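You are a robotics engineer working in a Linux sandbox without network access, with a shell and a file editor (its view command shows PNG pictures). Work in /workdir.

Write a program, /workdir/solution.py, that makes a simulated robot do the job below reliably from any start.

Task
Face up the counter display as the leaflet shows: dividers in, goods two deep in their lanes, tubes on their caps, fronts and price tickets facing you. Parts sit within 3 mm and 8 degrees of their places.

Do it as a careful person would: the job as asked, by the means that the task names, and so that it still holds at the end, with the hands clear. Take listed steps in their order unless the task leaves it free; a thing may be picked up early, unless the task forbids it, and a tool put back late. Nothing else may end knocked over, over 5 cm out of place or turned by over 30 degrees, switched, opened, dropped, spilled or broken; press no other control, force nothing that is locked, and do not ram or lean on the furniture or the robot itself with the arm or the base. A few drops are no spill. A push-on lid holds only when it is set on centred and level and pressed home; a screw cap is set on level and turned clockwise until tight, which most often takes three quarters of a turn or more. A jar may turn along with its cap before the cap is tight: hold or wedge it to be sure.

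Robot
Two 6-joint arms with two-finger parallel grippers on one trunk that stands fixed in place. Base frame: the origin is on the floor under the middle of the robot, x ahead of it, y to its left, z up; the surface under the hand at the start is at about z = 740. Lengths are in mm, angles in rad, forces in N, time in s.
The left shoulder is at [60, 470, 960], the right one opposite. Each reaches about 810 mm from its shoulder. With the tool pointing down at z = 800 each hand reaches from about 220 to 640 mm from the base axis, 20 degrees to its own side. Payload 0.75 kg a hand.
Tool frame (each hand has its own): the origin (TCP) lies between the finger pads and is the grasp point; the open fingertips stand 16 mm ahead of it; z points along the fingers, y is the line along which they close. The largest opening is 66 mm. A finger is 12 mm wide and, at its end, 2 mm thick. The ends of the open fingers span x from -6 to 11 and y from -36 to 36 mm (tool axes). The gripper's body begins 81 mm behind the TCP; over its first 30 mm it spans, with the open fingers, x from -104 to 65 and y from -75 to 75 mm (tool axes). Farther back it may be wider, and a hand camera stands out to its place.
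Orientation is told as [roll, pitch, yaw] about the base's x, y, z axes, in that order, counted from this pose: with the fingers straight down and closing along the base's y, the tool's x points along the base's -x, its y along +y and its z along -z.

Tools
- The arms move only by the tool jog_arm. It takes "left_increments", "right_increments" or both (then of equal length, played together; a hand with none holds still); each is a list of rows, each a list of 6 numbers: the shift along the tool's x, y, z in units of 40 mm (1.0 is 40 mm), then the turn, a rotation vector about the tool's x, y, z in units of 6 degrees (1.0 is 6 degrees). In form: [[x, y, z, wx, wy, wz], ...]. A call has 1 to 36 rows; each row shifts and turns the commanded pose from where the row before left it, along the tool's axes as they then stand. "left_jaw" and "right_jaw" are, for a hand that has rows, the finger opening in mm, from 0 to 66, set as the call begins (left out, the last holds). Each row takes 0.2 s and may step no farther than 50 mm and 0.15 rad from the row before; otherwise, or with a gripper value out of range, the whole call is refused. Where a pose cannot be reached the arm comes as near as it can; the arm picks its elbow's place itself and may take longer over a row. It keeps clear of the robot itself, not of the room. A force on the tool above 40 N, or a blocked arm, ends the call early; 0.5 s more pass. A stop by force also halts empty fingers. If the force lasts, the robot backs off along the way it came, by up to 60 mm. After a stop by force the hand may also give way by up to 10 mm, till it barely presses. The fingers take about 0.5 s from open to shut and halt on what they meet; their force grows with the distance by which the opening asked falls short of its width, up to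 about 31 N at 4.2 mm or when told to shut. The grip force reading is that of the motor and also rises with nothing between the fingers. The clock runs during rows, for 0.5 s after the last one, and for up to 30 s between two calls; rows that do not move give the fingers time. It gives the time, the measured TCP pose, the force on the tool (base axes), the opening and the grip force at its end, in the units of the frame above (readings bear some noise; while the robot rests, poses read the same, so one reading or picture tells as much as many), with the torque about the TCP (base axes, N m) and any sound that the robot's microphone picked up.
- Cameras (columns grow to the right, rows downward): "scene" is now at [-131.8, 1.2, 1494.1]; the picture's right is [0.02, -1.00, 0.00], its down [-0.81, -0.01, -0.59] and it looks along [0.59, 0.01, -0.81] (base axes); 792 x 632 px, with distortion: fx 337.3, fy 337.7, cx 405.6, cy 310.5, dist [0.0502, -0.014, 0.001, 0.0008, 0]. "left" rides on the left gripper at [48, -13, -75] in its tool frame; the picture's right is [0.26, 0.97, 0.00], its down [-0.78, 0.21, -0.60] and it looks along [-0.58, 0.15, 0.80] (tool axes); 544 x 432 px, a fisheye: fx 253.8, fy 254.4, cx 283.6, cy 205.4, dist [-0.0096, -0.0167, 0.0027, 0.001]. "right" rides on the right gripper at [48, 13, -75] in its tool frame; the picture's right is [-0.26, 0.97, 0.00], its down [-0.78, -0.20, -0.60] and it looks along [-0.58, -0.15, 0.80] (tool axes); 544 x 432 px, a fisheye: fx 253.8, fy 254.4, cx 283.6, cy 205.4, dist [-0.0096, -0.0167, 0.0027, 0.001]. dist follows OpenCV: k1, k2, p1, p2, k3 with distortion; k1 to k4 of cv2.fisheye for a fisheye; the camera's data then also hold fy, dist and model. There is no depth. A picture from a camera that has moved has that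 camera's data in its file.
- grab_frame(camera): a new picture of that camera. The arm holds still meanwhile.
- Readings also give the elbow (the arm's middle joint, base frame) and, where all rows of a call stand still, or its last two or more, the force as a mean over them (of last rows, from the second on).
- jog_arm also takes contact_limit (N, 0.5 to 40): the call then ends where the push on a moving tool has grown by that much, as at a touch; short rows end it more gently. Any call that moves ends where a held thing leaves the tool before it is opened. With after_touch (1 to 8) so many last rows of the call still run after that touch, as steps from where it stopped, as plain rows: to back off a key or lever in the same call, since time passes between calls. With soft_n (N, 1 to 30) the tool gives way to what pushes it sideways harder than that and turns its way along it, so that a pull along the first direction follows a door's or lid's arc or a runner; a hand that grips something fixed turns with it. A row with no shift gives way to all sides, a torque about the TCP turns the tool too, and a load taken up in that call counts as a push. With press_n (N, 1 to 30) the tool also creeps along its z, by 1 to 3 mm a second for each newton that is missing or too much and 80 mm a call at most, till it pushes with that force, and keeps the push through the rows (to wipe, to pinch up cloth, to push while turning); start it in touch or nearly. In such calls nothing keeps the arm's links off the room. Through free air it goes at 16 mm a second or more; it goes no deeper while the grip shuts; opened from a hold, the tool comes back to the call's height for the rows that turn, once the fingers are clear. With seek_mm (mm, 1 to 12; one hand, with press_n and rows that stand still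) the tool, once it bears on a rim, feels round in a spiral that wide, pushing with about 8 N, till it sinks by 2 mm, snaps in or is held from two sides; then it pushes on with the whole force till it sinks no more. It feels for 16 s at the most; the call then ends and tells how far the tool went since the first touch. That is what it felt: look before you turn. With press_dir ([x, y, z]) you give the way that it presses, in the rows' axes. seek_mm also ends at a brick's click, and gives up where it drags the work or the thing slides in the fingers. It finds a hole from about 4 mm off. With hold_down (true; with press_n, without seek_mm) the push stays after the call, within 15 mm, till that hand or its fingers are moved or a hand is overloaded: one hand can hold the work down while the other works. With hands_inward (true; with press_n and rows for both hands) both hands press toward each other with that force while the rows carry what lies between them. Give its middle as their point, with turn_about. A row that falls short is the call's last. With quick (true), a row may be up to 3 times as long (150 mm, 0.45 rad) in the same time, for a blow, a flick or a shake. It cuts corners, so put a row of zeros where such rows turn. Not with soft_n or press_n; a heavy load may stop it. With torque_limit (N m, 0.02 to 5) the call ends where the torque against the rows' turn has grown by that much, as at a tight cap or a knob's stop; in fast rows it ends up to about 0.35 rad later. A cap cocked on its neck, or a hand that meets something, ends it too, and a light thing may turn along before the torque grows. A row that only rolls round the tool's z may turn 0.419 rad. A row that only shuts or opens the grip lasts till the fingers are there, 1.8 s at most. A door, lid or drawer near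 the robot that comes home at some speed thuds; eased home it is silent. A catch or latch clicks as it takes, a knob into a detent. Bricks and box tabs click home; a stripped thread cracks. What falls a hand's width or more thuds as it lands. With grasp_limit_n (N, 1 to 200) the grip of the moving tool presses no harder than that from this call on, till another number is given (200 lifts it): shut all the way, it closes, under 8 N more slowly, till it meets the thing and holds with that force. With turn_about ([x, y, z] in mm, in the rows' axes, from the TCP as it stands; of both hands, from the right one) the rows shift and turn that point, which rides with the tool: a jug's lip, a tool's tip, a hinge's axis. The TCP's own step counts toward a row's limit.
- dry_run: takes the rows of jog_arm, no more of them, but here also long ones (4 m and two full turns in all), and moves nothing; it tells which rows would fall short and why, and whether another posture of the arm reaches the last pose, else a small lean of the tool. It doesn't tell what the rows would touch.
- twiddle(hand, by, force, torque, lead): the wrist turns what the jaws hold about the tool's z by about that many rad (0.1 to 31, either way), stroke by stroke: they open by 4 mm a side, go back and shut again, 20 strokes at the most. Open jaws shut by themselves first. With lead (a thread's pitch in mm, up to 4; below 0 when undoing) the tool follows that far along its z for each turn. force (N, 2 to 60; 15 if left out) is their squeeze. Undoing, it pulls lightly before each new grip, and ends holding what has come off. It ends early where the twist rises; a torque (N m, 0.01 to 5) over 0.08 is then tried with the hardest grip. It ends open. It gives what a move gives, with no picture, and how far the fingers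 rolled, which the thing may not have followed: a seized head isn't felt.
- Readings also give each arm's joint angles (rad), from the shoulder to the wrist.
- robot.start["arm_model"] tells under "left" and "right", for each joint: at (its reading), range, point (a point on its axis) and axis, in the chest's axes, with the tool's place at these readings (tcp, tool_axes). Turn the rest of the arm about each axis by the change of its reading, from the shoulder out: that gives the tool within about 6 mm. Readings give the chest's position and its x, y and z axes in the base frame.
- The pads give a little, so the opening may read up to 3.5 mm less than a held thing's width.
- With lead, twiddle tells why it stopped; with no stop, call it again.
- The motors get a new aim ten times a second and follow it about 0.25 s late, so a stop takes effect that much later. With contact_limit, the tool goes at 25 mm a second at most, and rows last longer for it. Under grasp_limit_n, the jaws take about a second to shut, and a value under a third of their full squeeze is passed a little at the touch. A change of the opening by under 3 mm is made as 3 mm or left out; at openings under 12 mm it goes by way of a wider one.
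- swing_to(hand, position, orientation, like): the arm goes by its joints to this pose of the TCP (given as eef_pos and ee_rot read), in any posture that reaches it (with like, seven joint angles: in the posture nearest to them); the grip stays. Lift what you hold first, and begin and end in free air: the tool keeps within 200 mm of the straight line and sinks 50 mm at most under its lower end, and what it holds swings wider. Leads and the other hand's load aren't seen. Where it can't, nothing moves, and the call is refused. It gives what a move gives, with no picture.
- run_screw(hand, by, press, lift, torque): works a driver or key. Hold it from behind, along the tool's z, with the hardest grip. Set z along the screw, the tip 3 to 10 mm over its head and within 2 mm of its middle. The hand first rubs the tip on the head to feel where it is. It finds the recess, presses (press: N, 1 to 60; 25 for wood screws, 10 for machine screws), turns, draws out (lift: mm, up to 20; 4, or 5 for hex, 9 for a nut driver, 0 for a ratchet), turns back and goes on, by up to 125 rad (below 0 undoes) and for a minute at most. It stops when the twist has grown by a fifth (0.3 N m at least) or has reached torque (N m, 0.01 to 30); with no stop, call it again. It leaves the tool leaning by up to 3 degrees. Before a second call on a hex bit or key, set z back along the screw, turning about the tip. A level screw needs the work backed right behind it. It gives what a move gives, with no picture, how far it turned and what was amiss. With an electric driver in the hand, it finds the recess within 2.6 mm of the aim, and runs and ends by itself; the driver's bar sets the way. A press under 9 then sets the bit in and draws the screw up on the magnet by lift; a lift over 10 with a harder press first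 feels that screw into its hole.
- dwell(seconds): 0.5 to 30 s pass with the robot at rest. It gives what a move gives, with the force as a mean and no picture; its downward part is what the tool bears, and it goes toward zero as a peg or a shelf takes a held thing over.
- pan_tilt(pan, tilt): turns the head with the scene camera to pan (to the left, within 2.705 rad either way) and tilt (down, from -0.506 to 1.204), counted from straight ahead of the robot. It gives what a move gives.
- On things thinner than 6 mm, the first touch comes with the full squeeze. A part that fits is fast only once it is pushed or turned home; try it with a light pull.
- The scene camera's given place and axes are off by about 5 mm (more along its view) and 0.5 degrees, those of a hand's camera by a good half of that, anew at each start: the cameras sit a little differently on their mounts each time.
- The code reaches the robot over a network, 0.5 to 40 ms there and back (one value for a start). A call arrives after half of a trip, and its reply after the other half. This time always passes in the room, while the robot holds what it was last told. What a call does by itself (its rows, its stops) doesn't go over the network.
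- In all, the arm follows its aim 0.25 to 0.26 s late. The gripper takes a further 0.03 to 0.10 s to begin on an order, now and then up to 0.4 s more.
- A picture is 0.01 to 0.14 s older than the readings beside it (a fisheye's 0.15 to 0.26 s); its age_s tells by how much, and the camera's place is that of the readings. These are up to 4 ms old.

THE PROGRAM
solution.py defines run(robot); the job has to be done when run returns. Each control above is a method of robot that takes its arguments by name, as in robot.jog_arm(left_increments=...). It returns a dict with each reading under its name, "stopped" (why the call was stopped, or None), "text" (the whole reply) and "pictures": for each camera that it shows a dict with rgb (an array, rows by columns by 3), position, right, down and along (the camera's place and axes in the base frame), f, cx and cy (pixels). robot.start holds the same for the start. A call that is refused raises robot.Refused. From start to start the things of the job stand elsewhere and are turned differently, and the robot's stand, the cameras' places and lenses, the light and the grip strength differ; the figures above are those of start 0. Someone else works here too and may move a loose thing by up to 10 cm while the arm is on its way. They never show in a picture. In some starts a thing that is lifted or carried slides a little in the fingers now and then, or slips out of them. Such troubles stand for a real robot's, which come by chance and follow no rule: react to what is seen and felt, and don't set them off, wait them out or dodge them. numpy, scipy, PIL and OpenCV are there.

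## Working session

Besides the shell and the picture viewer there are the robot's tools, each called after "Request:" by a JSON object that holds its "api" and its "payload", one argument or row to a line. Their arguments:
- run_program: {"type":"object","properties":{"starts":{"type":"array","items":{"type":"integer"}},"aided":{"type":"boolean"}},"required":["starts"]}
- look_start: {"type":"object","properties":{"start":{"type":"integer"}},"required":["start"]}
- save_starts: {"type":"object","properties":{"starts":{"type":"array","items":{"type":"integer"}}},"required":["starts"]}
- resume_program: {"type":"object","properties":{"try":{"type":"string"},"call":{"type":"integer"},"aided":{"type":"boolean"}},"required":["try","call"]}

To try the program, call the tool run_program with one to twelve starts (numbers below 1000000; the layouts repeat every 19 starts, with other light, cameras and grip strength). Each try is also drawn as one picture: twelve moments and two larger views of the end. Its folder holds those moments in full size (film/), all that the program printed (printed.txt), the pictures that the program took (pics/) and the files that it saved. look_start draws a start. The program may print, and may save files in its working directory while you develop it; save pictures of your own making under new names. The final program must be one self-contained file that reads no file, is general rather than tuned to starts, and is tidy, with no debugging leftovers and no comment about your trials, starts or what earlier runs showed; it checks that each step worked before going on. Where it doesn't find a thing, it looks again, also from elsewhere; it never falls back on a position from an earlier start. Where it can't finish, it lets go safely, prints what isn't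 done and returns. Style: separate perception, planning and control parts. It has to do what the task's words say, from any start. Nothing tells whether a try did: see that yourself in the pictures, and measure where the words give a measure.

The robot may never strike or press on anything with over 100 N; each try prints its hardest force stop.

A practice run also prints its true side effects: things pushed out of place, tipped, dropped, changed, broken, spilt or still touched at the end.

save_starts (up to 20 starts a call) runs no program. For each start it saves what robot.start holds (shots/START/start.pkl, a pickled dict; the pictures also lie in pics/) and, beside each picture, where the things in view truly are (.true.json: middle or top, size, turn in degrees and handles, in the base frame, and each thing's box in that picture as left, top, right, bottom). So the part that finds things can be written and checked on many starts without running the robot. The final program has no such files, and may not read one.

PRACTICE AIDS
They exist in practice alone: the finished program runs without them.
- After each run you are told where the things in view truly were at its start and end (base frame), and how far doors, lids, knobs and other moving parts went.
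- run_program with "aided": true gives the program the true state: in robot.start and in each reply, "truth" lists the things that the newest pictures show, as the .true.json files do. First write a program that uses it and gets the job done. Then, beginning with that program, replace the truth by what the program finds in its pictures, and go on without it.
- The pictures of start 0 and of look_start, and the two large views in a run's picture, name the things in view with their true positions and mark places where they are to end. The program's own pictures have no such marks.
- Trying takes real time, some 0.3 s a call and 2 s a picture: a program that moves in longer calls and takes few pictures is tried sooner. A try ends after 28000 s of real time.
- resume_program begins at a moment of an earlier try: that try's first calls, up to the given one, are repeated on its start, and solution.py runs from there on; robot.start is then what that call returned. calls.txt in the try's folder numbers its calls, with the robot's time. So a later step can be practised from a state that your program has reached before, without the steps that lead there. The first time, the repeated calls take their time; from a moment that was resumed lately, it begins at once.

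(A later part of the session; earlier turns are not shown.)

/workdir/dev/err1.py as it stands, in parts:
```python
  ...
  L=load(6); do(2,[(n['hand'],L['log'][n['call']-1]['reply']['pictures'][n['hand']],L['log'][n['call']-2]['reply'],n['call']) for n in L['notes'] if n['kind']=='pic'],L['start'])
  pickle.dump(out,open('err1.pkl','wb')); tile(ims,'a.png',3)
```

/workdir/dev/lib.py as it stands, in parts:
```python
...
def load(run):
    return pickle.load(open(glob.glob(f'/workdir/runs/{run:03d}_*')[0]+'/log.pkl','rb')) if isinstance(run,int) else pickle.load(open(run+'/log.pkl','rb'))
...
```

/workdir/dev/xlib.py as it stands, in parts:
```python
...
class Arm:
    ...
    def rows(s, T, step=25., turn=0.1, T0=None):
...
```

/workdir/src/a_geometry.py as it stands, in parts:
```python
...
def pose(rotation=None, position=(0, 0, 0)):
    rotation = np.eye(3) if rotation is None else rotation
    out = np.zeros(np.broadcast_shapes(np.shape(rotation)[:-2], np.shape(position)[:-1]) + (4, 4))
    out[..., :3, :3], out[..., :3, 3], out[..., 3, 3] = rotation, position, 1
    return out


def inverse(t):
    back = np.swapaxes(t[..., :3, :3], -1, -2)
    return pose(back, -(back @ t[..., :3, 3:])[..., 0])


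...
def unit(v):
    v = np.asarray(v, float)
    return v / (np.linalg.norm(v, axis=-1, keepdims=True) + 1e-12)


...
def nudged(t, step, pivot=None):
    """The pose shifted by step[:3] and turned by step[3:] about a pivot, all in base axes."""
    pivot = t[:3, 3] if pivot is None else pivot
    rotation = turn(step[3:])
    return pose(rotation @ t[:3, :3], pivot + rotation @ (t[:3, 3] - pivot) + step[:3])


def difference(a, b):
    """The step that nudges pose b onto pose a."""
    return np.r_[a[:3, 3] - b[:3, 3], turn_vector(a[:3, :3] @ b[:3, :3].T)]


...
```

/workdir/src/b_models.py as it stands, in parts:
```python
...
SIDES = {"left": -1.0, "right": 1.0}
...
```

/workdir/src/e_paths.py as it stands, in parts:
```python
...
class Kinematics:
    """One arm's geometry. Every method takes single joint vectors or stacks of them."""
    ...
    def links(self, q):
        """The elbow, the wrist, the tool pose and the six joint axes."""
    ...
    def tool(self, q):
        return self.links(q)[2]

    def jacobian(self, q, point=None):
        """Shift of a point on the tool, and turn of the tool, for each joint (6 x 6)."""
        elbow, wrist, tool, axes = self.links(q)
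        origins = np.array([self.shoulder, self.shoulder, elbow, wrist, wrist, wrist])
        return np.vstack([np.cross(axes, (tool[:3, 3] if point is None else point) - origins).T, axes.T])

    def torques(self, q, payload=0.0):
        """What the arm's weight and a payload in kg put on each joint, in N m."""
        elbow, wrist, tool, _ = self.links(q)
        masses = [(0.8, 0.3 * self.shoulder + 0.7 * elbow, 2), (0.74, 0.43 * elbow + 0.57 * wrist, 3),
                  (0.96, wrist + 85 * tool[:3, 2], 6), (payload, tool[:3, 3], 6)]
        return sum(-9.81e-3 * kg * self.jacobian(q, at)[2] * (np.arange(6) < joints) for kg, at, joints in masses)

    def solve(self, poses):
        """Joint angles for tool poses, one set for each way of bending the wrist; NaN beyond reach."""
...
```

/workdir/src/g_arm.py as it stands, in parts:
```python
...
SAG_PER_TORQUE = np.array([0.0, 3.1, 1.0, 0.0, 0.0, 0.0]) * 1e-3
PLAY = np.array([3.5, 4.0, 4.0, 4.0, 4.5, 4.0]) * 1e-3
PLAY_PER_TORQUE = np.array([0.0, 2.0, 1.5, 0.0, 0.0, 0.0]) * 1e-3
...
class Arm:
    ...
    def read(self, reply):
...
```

View /workdir/start0/pics/000_scene.png

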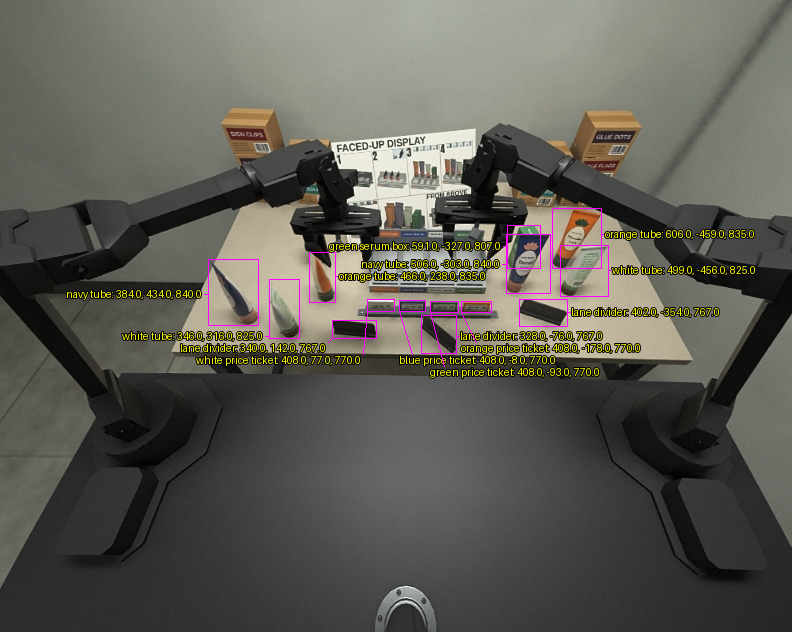

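View /workdir/v/a.png

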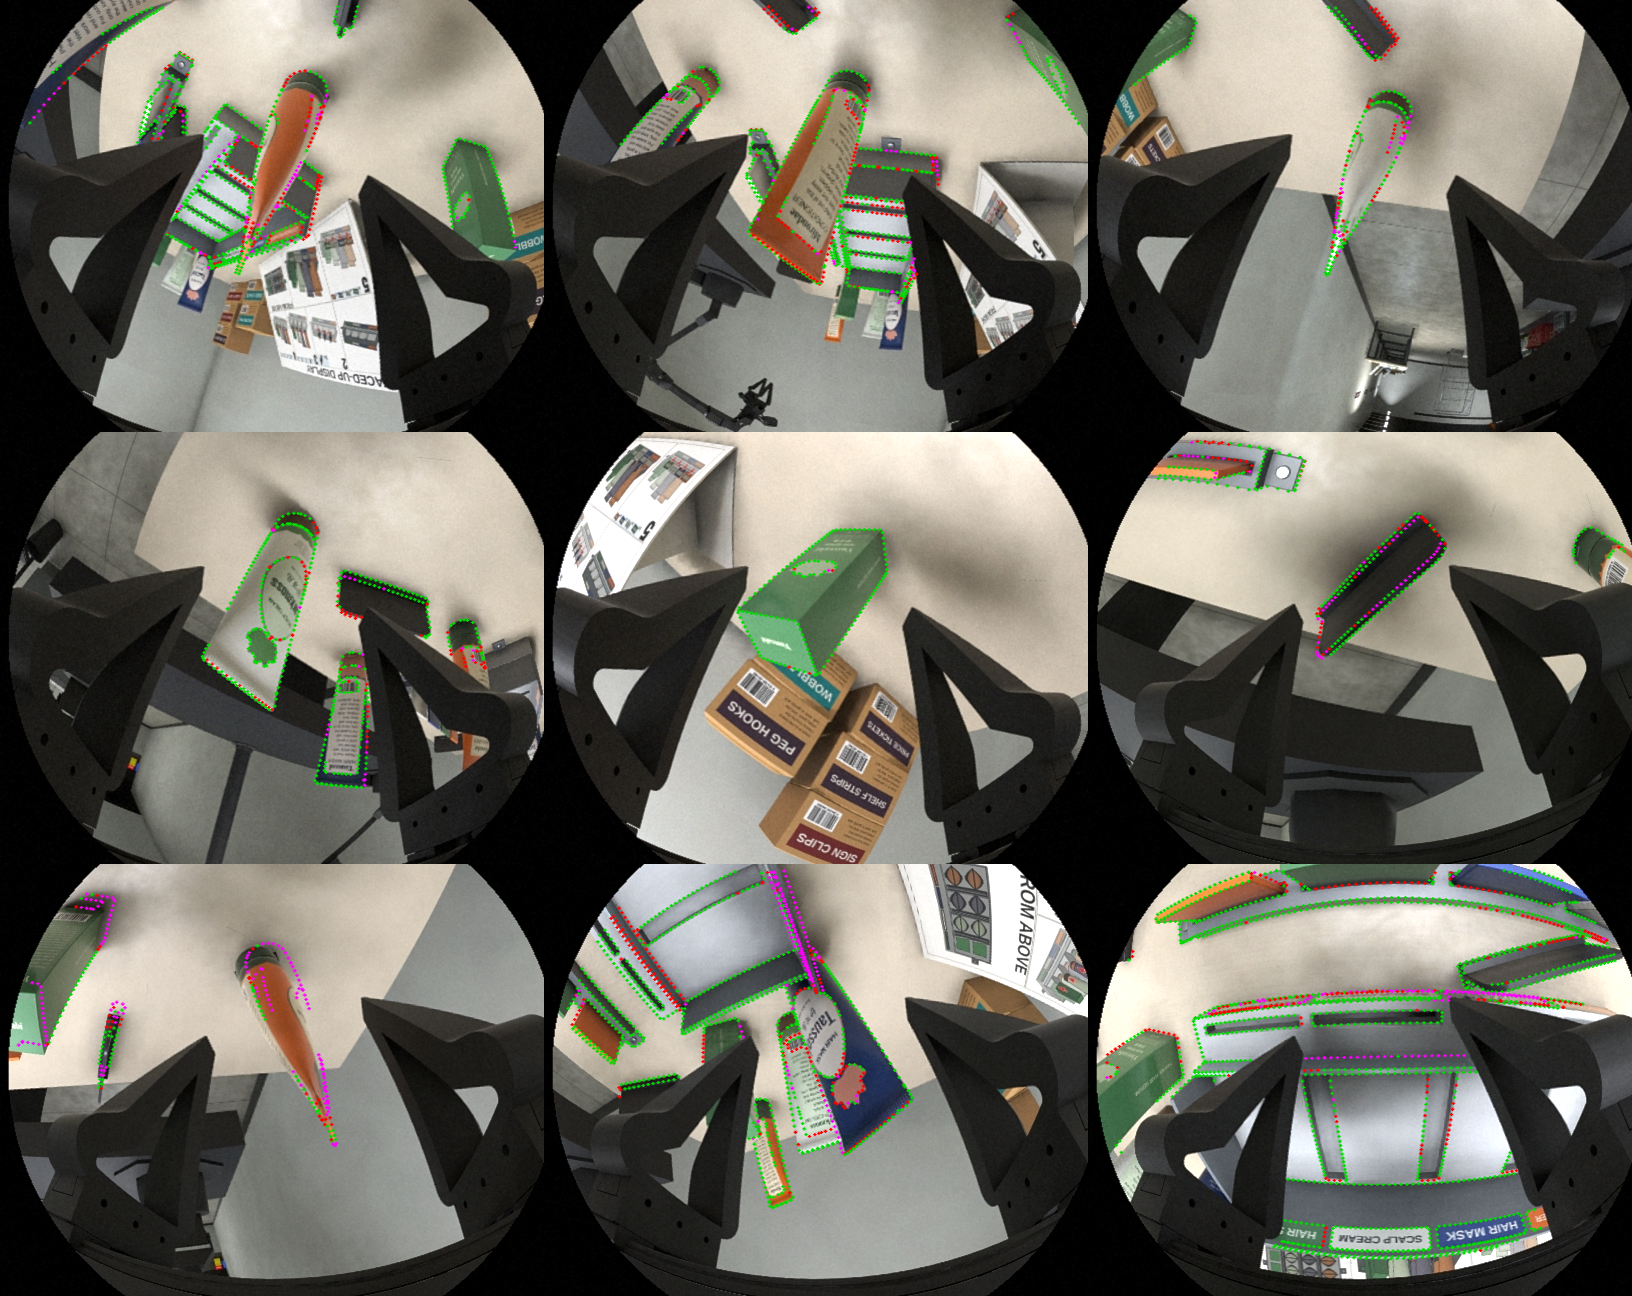

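```bash
cd /workdir; ls runs/004_start18 runs/005_start0 runs/006_start2 | head -40; cat dev/e2.py dev/e3.py; sed -n 1,60p dev/xlib.py
```

```text
runs/004_start18:
calls.txt
film
film.png
log.pkl
pics
printed.txt
solution.py

runs/005_start0:
calls.txt
film
film.png
log.pkl
pics
printed.txt
solution.py

runs/006_start2:
calls.txt
film
film.png
log.pkl
pics
printed.txt
solution.py
def plan():
    S = []
    S.append(('right', P(400, -110, 1060, 0, 0), None))
    S.append(('left', P(270, 20, 1130, 60, -45), 'left'))
    for roll in (45, 90, -90, -45): S.append(('right', P(400, -110, 1060, 0, 0, roll), 'left'))
    S.append(('right', P(400, -110, 1060, 0, 0, 45), 'jaw0'))
    S.append(('right', P(400, -110, 1060, 0, 0, -45), 'left'))
    S.append(('right', P(400, -110, 1060, 0, 0, 0), 'jaw66'))
    S.append(('left', P(250, 300, 1100), None))
    for T in [P(600,-230,1050,30,20), P(680,-260,950,25,20), P(700,-270,900,25,10), P(710,-280,880,25,0), P(690,-200,880,35,10), P(680,-130,890,40,25), P(650,-160,980,35,20), P(560,-150,1020,25,20)]:
        S.append(('right', T, 'right'))
    for T in [P(480,-150,1000,5,20), P(450,-150,950,10,20), P(430,-150,900,20,10), P(470,-100,880,15,30), P(480,-200,880,5,0), P(400,-220,870,25,0), P(390,-150,860,35,0), P(400,-60,870,35,0), P(330,-150,900,25,0), P(300,-150,900,30,0), P(440,-200,980,0,30), P(450,-200,1050,0,60,0)]:
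        S.append(('right', T, 'right'))
    for T in [P(480,-200,1080,40,40,150), P(520,-170,1000,50,20,180), P(520,-170,920,55,15,180), P(520,-150,880,55,15,180), P(560,-110,890,55,15,180), P(520,-200,900,40,25,180), P(460,-150,900,35,25,180), P(400,-150,920,35,25,180), P(480,-150,1000,40,25,180)]:
        S.append(('right', T, 'right'))
    return S
def run(robot):
    A = {h: Arm(robot, h) for h in ('left', 'right')}
    log = []
    for h, T, what in plan():
        a = A[h]
        if follow(h, q6(a.last, h), interp(a.cmd, T, 30)) is None: r = swing(a, T)
        else: r = a.go(T, jaw={'jaw0': 0, 'jaw66': 66}.get(what))
        if what:
            g = robot.grab_frame(camera='left' if what.startswith('jaw') else what); g.update({k: v for k, v in r.items() if k not in g}); log.append(g)
    pickle.dump(log, open('log.pkl', 'wb'))
def run(robot):
    A = {h: Arm(robot, h) for h in ('left', 'right')}
    log = []
    def rec(tag, h, r, pic=False):
        e = {k: v for k, v in r.items() if k not in ('pictures', 'truth', 'text')}
        e.update(tag=tag, h=h, cmd=A[h].cmd.copy())
        if pic: e['pic'] = robot.grab_frame(camera=h)['pictures'][h]
        log.append(e)
    A['left'].go(P(250, 350, 1080))
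    a = A['right']; h = 'right'
    a.go(P(420, -200, 1060, 30, 30))
    T0 = P(520, -70, 920, 50, 20, 180)
    rec('swing', h, swing(a, P(480, -100, 1040, 50, 20, 180)), True)
    rec('go', h, a.go(T0), True)
    for i in range(3): rec('dwell', h, robot.dwell(seconds=2))
    rec('zero', h, robot.jog_arm(right_increments=[[0]*6]*5), True)
    def mv(d, tag, pic=False):
        T = a.cmd.copy(); T[:3,3] += d; rec(tag, h, a.go(T), pic)
    for ax in (2, 1, 0):
        for sg in (1, -1):
            for i in range(10): mv(np.eye(3)[ax]*sg*3, 'step', i in (4, 9))
    for d in ([0,0,5],[0,0,-5],[3,0,0],[0,3,0],[0,0,30],[0,0,-30],[0,0,0], [0,-30,0], [0,30,0]):
        T = a.cmd.copy(); T[:3,3] += d
        try: rec('swing', h, swing(a, T), True)
        except robot.Refused as e: print('refused', e)
    rec('zero', h, robot.jog_arm(right_increments=[[0]*6]*3), True)
    for i in range(3): mv([0,0,-3], 'step')
    q0 = ik(h, T0); q0 = min(q0, key=lambda x: np.abs(x-q6(a.last, h)).sum())
    up = q0.copy(); up[1] -= 0.08
    rec('go', h, a.go(fk(h, up)), True)
    for j in range(6):
        for d in (0.06, 0.045, 0.03, 0.015, 0, -0.06, -0.045, -0.03, -0.015, 0):
            q = up.copy(); q[j] += d
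            rec('j%d' % j, h, a.go(fk(h, q), turn=0.03, step=10), d == 0)
    pickle.dump(log, open('log.pkl', 'wb'))
import numpy as np, cv2, pickle, time
from scipy.spatial.transform import Rotation as Rot
np.set_printoptions(precision=3, suppress=True, linewidth=160)
R0 = np.diag([-1., 1, -1])
def pose(R=None, p=(0,0,0)):
    T = np.eye(4)
    if R is not None: T[:3,:3] = R
    T[:3,3] = p
    return T
def inv(T):
    return pose(T[:3,:3].T, -T[:3,:3].T @ T[:3,3])
def unit(v):
    v = np.asarray(v, float); return v/np.linalg.norm(v)
def rv(v): return Rot.from_rotvec(v).as_matrix()
def logR(R): return Rot.from_matrix(R).as_rotvec()
def read_pose(r, h):
    return pose(Rot.from_euler('xyz', r[h+'_ee_rot']).as_matrix() @ R0, r[h+'_eef_pos'])
def rpy(T): return Rot.from_matrix(T[:3,:3] @ R0.T).as_euler('xyz')
def cam_in_tool(h):
    s = 1 if h == 'left' else -1
    z = unit([-0.578, 0.151*s, 0.802]); x = unit([0.256*s, 0.967, 0]); x = unit(x - z*(x@z))
    return pose(np.c_[x, np.cross(z, x), z], [48, -13*s, -75])
def look(h, eye, at, up=(0,0,1), flip=True):
    z = unit(np.array(at, float)-eye); x = unit(np.cross(z, up))
    if flip: x = -x
    return pose(np.c_[x, np.cross(z, x), z], eye) @ inv(cam_in_tool(h))
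class Arm:
    def __init__(s, robot, h):
        s.robot, s.h = robot, h
        s.cmd = read_pose(robot.start, h); s.last = robot.start
    def rows(s, T, step=25., turn=0.1, T0=None):
        T0 = s.cmd if T0 is None else T0
        w = logR(T0[:3,:3].T @ T[:3,:3]); d = T[:3,3]-T0[:3,3]
        n = int(max(1, np.ceil(np.linalg.norm(d)/step), np.ceil(np.linalg.norm(w)/turn)))
        out, prev = [], T0
        for i in range(1, n+1):
            Ti = pose(T0[:3,:3] @ rv(w*i/n), T0[:3,3]+d*i/n)
            D = inv(prev) @ Ti
            out.append([float(v) for v in np.r_[D[:3,3]/40, logR(D[:3,:3])/np.radians(6)]]); prev = Ti
        return out
    def go(s, T, step=25., turn=0.1, jaw=None, **kw):
        rows = s.rows(T, step, turn)
        for i in range(0, len(rows), 36):
            a = {s.h+'_increments': rows[i:i+36]}
            if jaw is not None: a[s.h+'_jaw'] = jaw
            r = s.robot.jog_arm(**a, **kw)
        s.cmd = T.copy(); s.last = r
        M = read_pose(r, s.h)
        print(s.h, 't', r['t'], 'cmd', T[:3,3], 'err', M[:3,3]-T[:3,3], np.degrees(logR(M[:3,:3] @ T[:3,:3].T)), 'q', r[s.h+'_joint angles'], 'F', r[s.h+'_force'], 'gap', r[s.h+'_finger_gap'], 'stop', r['stopped'], list(r.get('pictures', {})))
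        return r
def cam_pose(p): 
    R = np.c_[p['right'], p['down'], p['along']]
    u, _, vt = np.linalg.svd(R)
    return pose(u @ vt, p['position'])
def project(p, X, C=None):
    C = cam_pose(p) if C is None else C
    Y = (np.asarray(X, float) - C[:3,3]) @ C[:3,:3]; k = p['dist']
    if p['model'] == 'fisheye':
        r = np.hypot(Y[...,0], Y[...,1]) + 1e-9; th = np.arctan2(r, Y[...,2]); t2 = th*th
        s = th*(1+t2*(k[0]+t2*(k[1]+t2*(k[2]+t2*k[3]))))/r
```

```bash
cd /workdir/dev; cat > err2.py <<'E'
exec(open('lib.py').read())
from scipy.optimize import minimize
D=pickle.load(open('err1.pkl','rb'))
def mount0(hand):
    s = -SIDES[hand]
    z = unit([-0.578, 0.151*s, 0.802]); x = unit([0.256*s, 0.967, 0]); x = unit(x - z*(x@z))
    return pose(np.c_[x, np.cross(z, x), z], [48, -13*s, -75])
def feats(K,q):
    J=K.jacobian(q); T=K.tool(q); R=T[:3,:3]; tq=K.torques(q); Z=np.zeros((3,3))
    p=T[:3,3]-K.shoulder; S=np.array([[0,-p[2],p[1]],[p[2],0,-p[0]],[-p[1],p[0],0]])
    el,wr,_,_=K.links(q)
    F={'off':J,'tshift':np.vstack([R,Z]),'trot':np.vstack([Z,R]),'bshift':np.vstack([np.eye(3),Z]),'brot':np.vstack([-S,np.eye(3)]),
       'sag1':(J*tq)[:,1:2],'sag2':(J*tq)[:,2:3],'sag34':(J*tq)[:,3:5],'back':(J*np.tanh(tq/0.1))[:,1:5],'gain':J*q,'sin':np.hstack([J*np.sin(q),J*np.cos(q)]),
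       'len':np.vstack([np.c_[unit(el-K.shoulder),unit(wr-el)],np.zeros((3,2))])}
    return F,J
names=['off','tshift','trot','bshift','brot','sag1','sag2','sag34','back','gain','sin','len']
s0=np.log([.02,2,.01,2,.003,.003,.003,.01,.003,.003,.003,1,.002,.5,.002])
data={}
for h in SIDES:
    K=Kinematics(h); rec=[d for d in D if d['h']==h and d['sup']>.6]
    M=np.mean([d['mount'] for d in rec],0); u,_,vt=np.linalg.svd(M[:3,:3]); M[:3,:3]=u@vt
    y=[];C=[];Fs=[];Js=[]
    for d in rec:
        cam=nudged(d['tool'],d['x'])@d['mount']; y.append(difference(cam@inverse(M),d['tool'])); C.append(d['cov']); F,J=feats(K,d['q']); Fs.append(F); Js.append(J)
    data[h]=(np.concatenate(y),C,{n:np.vstack([F[n] for F in Fs]) for n in names},Js)
    print(h,len(rec),M[:3,3])
from scipy.linalg import block_diag
def cov(h,s):
    y,C,F,Js=data[h]; s=np.exp(s)
    N=block_diag(*[c*4+s[-3]**2*J@J.T+np.diag([s[-2]**2]*3+[s[-1]**2]*3) for c,J in zip(C,Js)])
    return N+sum(s[i]**2*F[n]@F[n].T for i,n in enumerate(names)),N
def nll(s):
    t=0
    for h in SIDES:
        Kk,_=cov(h,s); y=data[h][0]; L=np.linalg.cholesky(Kk); a=np.linalg.solve(L,y); t+=a@a/2+np.log(np.diag(L)).sum()
    return t+0.02*np.sum((s-s0)**2)
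r=minimize(nll,s0,method='L-BFGS-B'); print(r.fun); s=np.exp(r.x)
for h in SIDES:
    y,C,F,Js=data[h]; Kk,N=cov(h,r.x); a=np.linalg.solve(Kk,y); print(h)
    for i,n in enumerate(names): print('  %7s %.4f'%(n,s[i]),np.round(s[i]**2*F[n].T@a,4).tolist())
    print(s[-3:]*[1000,1,1000]); Ki=np.linalg.inv(Kk); loo=np.array([np.linalg.solve(Ki[i:i+6,i:i+6],a[i:i+6]) for i in range(0,len(y),6)])
    print('LOO rms',np.sqrt((loo**2).mean(0))*np.repeat([1,57.3],3),' raw',np.sqrt((y.reshape(-1,6)**2).mean(0))*np.repeat([1,57.3],3))
E
OMP_NUM_THREADS=1 python err2.py
```

```text
left 23 [ 46.   -12.17 -71.1 ]
right 24 [ 47.83  12.36 -77.36]
-566.8853903656269
left
      off 0.0270 [-0.0075, 0.0032, -0.02, 0.0242, -0.0224, -0.0067]
   tshift 0.7010 [0.9535, -0.277, 0.4301]
     trot 0.0013 [0.0, 0.001, 0.0]
   bshift 2.0674 [-3.3062, 1.2939, 1.2616]
     brot 0.0021 [-0.0015, 0.0018, 0.0]
     sag1 0.0006 [-0.0007]
     sag2 0.0045 [0.0062]
    sag34 0.0053 [-0.0008, 0.0082]
     back 0.0005 [0.0, -0.0, -0.0001, 0.0002]
     gain 0.0002 [0.0, 0.0, -0.0, 0.0, 0.0, -0.0001]
      sin 0.0002 [-0.0, -0.0, -0.0, -0.0, 0.0, -0.0, -0.0, -0.0, 0.0, -0.0, 0.0, 0.0]
      len 0.1217 [-0.0067, -0.0153]
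[1.55 0.18 1.66]
LOO rms [1.05 1.97 1.69 0.29 0.38 0.36]  raw [4.13 4.1  2.73 1.27 1.13 1.26]
right
      off 0.0270 [0.0104, -0.0007, 0.0022, -0.0414, -0.0109, 0.0715]
   tshift 0.7010 [1.1002, -0.1593, -0.2872]
     trot 0.0013 [-0.0016, 0.001, 0.0002]
   bshift 2.0674 [-2.0729, 2.3342, 0.518]
     brot 0.0021 [-0.0022, 0.0014, 0.0001]
     sag1 0.0006 [0.0002]
     sag2 0.0045 [-0.001]
    sag34 0.0053 [0.0003, 0.0028]
     back 0.0005 [-0.0, 0.0, 0.0001, 0.0002]
     gain 0.0002 [0.0, -0.0, 0.0, 0.0, -0.0, 0.0]
      sin 0.0002 [0.0, -0.0, -0.0, -0.0, -0.0, 0.0, 0.0, -0.0, -0.0, 0.0, 0.0, 0.0]
      len 0.1217 [0.0304, 0.0026]
[1.55 0.18 1.66]
LOO rms [0.81 0.62 0.73 0.17 0.25 0.29]  raw [3.43 4.16 2.74 1.88 2.35 1.76]
```

```bash
cd /workdir/dev; python - <<'E'
import pickle
d=pickle.load(open('../shots/0/start.pkl','rb'))
print([k for k in d]); 
for j in d['arm_model']['left']['joints'] if 'joints' in d['arm_model']['left'] else [d['arm_model']['left']]: print(j)
L=pickle.load(open('../runs/006_start2/log.pkl','rb'))
for i in (1,15): print(L['log'][i]['name'], {k:(v if k not in('pictures','truth') else '...') for k,v in L['log'][i]['reply'].items()})
print(L['log'][15]['reply']['truth'][:2])
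E
cat ../runs/006_start2/printed.txt | tail -5; ls ../start0 ../start0/pics ../pics | head -30
```

```text
['stopped', 'text', 't', 'left_eef_pos', 'left_ee_rot', 'left_force', 'left_moment', 'left_finger_gap', 'left_grasp_force', 'left_joint angles', 'left_elbow', 'right_eef_pos', 'right_ee_rot', 'right_force', 'right_moment', 'right_finger_gap', 'right_grasp_force', 'right_joint angles', 'right_elbow', 'chest position', 'chest axes', 'head pan, tilt', 'pictures', 'arm_model']
{'at': [0.89989, 0.26529, 0.0, 1.31336, 0.00105, 1.57621, 0.89815], 'range': [[-3.05433, 3.05433], [-1.81514, 1.22173], [0.0, 0.0], [0.03491, 3.10669], [-3.05433, 3.05433], [-1.8326, 2.19911], [-3.05433, 3.05433]], 'point': [[60.0, 470.0, -48.0], [60.0, 470.0, 0.0], [60.0, 470.0, 0.0], [144.6, 363.4, 273.9], [269.0, 206.8, 272.3], [331.1, 128.4, 271.5], [330.2, 129.5, 166.8]], 'axis': [[0.0, 0.0, -1.0], [0.7832, 0.6217, 0.0], [0.0, 0.0, 0.0], [0.7832, 0.6217, 0.0], [-0.6217, 0.7832, 0.0079], [0.7832, 0.6217, -0.001], [0.009, -0.0097, 0.9999]], 'slides': [False, False, False, False, False, False, False], 'tcp': [329.4, 130.4, 71.8], 'tool_axes': [[-1.0, 0.0009, 0.0082], [0.001, 1.0, 0.0097], [-0.0082, 0.0097, -0.9999]]}
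jog_arm {'stopped': None, 'text': "t: 5.8\nleft_eef_pos: [256.1, 603.8, 1129.1]\nleft_ee_rot: [-0.002, -0.33, 0.597]\nleft_force: [0.2, 0.6, 0.2]\nleft_moment: [0.05, 0.02, 0.03]\nleft_finger_gap: 66.0\nleft_grasp_force: 0.1\nleft_joint angles: [-0.602, -0.59, 0.0, 1.906, 0.003, 1.496, -0.005]\nleft_elbow: [-37.1, 403.1, 1241.8]\nright_eef_pos: [298.6, -190.3, 1122.3]\nright_ee_rot: [-0.009, 0.007, 0.002]\nright_force: [1.3, 0.6, 0.9]\nright_moment: [-0.08, 0.05, -0.01]\nright_finger_gap: 66.0\nright_grasp_force: 0.0\nright_joint angles: [0.864, 0.059, 0.0, 1.288, 0.0, 1.805, 0.862]\nright_elbow: [110.1, -411.0, 1256.0]\nleft joints allow a turn about the tool's z of: [2.967, -2.967]\nchest position: [0.0, -0.1, 960.2]\nchest axes: [[1.0, 0.0, 0.0], [0.0, 1.0, 0.0], [0.0, 0.0, 1.0]]\nhead pan, tilt: [-0.131, 0.77]", 't': 5.8, 'left_eef_pos': [256.1, 603.8, 1129.1], 'left_ee_rot': [-0.002, -0.33, 0.597], 'left_force': [0.2, 0.6, 0.2], 'left_moment': [0.05, 0.02, 0.03], 'left_finger_gap': 66.0, 'left_grasp_force': 0.1, 'left_joint angles': [-0.602, -0.59, 0.0, 1.906, 0.003, 1.496, -0.005], 'left_elbow': [-37.1, 403.1, 1241.8], 'right_eef_pos': [298.6, -190.3, 1122.3], 'right_ee_rot': [-0.009, 0.007, 0.002], 'right_force': [1.3, 0.6, 0.9], 'right_moment': [-0.08, 0.05, -0.01], 'right_finger_gap': 66.0, 'right_grasp_force': 0.0, 'right_joint angles': [0.864, 0.059, 0.0, 1.288, 0.0, 1.805, 0.862], 'right_elbow': [110.1, -411.0, 1256.0], "left joints allow a turn about the tool's z of": [2.967, -2.967], 'chest position': [0.0, -0.1, 960.2], 'chest axes': [[1.0, 0.0, 0.0], [0.0, 1.0, 0.0], [0.0, 0.0, 1.0]], 'head pan, tilt': [-0.131, 0.77], 'truth': '...', 'pictures': '...'}
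grab_frame {'stopped': None, 'text': 'taken', 'taken': '', 'truth': '...', 'pictures': '...'}
[{'name': 'lane divider', 'centre': [436.0, 228.0, 767.0], 'size': [16.0, 110.0, 55.0], 'yaw': -149.0, 'tilt': 0, 'foot_top_z': [740.0, 795.0]}, {'name': 'lane divider', 'centre': [401.0, -83.0, 767.0], 'size': [16.0, 110.0, 55.0], 'yaw': -160.0, 'tilt': 0, 'foot_top_z': [740.0, 795.0]}]
right err [ 1.55  0.61 -2.2  -0.05  4.73  1.23] drift [-1.02  0.83  1.31  2.08  1.61 -1.38] dir [-1 -1  1  1 -1 -1] mm [-0.26  0.14  0.3 ]
right err [ 1.33 -3.48  2.69 -3.6   0.67  0.87] drift [-0.22 -1.26  2.92 -0.08  2.01 -0.86] dir [-1  1  1  1 -1 -1] mm [-0.73 -0.36  0.55]
tray True
right err [-0.49  6.91 -6.43 -1.04 -0.    0.24] drift [-0.52  2.88 -0.94 -0.7   2.01 -0.72] dir [-1 -1 -1  1  1  1] mm [ 1.94 -0.33  0.18]
right err [ 1.93  6.12 -7.11 -3.67  5.97  0.92] drift [ 0.64  6.56 -5.2  -2.9   5.59 -0.16] dir [-1 -1 -1 -1  1  1] mm [ 0.43 -0.58  0.67]
../pics:

../start0:
pics

../start0/pics:
000_left.json
000_left.png
000_right.json
000_right.png
000_scene.json
000_scene.png
```

```bash
cd /workdir/dev; cat > lag.py <<'E'
exec(open('lib.py').read())
L=load(6); print([len(e['reply'].get('pictures',{})) for e in L['log'][:14]])
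for h in SIDES:
    K=Kinematics(h); rows=[]; prev=np.zeros(6); pc=0
    for n in L['notes']:
        if n['kind']!='move' or n['hand']!=h: continue
        if L['log'][n['call']-1]['name']=='jog_arm':
            g=n['goal']; t=K.torques(g); way=np.sign(g-n['q0'])*(np.abs(g-n['q0'])>0.03)
            aim=g-(SAG_PER_TORQUE*t+prev)+way*(PLAY+PLAY_PER_TORQUE*np.abs(t))
            rows.append((n['q']-aim,t,way,g-n['q0'],g,n['q']-g))
        prev=n['drift']
    y,t,way,d,g,e=map(np.array,zip(*rows))
    print(h,len(y),'rms now',e.std(0)*1000)
    for j in range(6):
        m=way[:,j]!=0
        for name,X in (('basic',np.c_[np.ones(len(y)),t[:,j],way[:,j],way[:,j]*abs(t[:,j])]),('+d',np.c_[np.ones(len(y)),t[:,j],way[:,j],way[:,j]*abs(t[:,j]),d[:,j]])):
            c=np.linalg.solve(X[m].T@X[m]+1e-2*np.eye(X.shape[1]),X[m].T@y[m,j]); print(' ',j,name,c*1000,'res %.2f'%((y[m,j]-X[m]@c).std()*1000),'tq range',np.array([t[:,j].min(),t[:,j].max()]))
E
OMP_NUM_THREADS=1 python lag.py
```

```text
[0, 0, 0, 0, 1, 0, 0, 1, 0, 0, 0, 1, 0, 0]
left 55 rms now [1.91 5.43 6.14 3.69 3.78 4.7 ]
  0 basic [-0.89  0.   -3.22  0.  ] res 1.80 tq range [0. 0.]
  0 +d [-0.89  0.   -3.22  0.   -0.  ] res 1.80 tq range [0. 0.]
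  1 basic [ 2.45  2.58 -9.34 -1.47] res 3.91 tq range [ 1.53 10.06]
  1 +d [ 0.46  2.85 -7.13 -1.53 -7.19] res 3.70 tq range [ 1.53 10.06]
  2 basic [ -2.53   2.39 -10.87   0.51] res 5.63 tq range [2.49 4.47]
  2 +d [ -2.24   2.32 -10.69   0.57  -1.86] res 5.62 tq range [2.49 4.47]
  3 basic [ 0.96  8.01 -4.63 -1.03] res 2.74 tq range [-0.63  0.51]
  3 +d [ 0.97  8.01 -4.7  -1.04  0.12] res 2.73 tq range [-0.63  0.51]
  4 basic [ 1.56  3.92 -5.45  5.56] res 2.23 tq range [-0.51  0.37]
  4 +d [ 1.46  3.59 -4.98  5.35 -1.38] res 2.22 tq range [-0.51  0.37]
  5 basic [-1.8  -0.   -4.37 -0.  ] res 4.51 tq range [-0.  0.]
  5 +d [-1.83 -0.   -4.18 -0.   -0.16] res 4.51 tq range [-0.  0.]
right 59 rms now [2.09 4.07 4.85 4.39 3.53 4.2 ]
  0 basic [-1.73  0.   -3.85  0.  ] res 1.97 tq range [0. 0.]
  0 +d [-1.87  0.   -2.84  0.   -2.89] res 1.83 tq range [0. 0.]
  1 basic [ 1.49  2.49 -8.58 -1.37] res 3.32 tq range [1.49 9.61]
  1 +d [ 0.89  2.61 -6.99 -1.42 -5.61] res 3.19 tq range [1.49 9.61]
  2 basic [ 2.3   0.72 -1.82 -1.76] res 5.06 tq range [1.62 4.39]
  2 +d [ 3.27  0.49 -0.24 -1.72 -6.9 ] res 4.91 tq range [1.62 4.39]
  3 basic [-0.31 15.58 -3.78  0.6 ] res 2.44 tq range [-0.44  0.63]
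  3 +d [-0.14 14.31 -3.12  1.07 -1.95] res 2.36 tq range [-0.44  0.63]
  4 basic [ 1.91  6.19 -4.7   3.7 ] res 3.24 tq range [-0.55  0.34]
  4 +d [ 1.86  6.62 -3.03  4.17 -6.11] res 3.02 tq range [-0.55  0.34]
  5 basic [-1.82  0.   -3.8   0.  ] res 3.88 tq range [-0.  0.]
  5 +d [-1.85  0.   -4.06  0.    0.25] res 3.87 tq range [-0.  0.]
```

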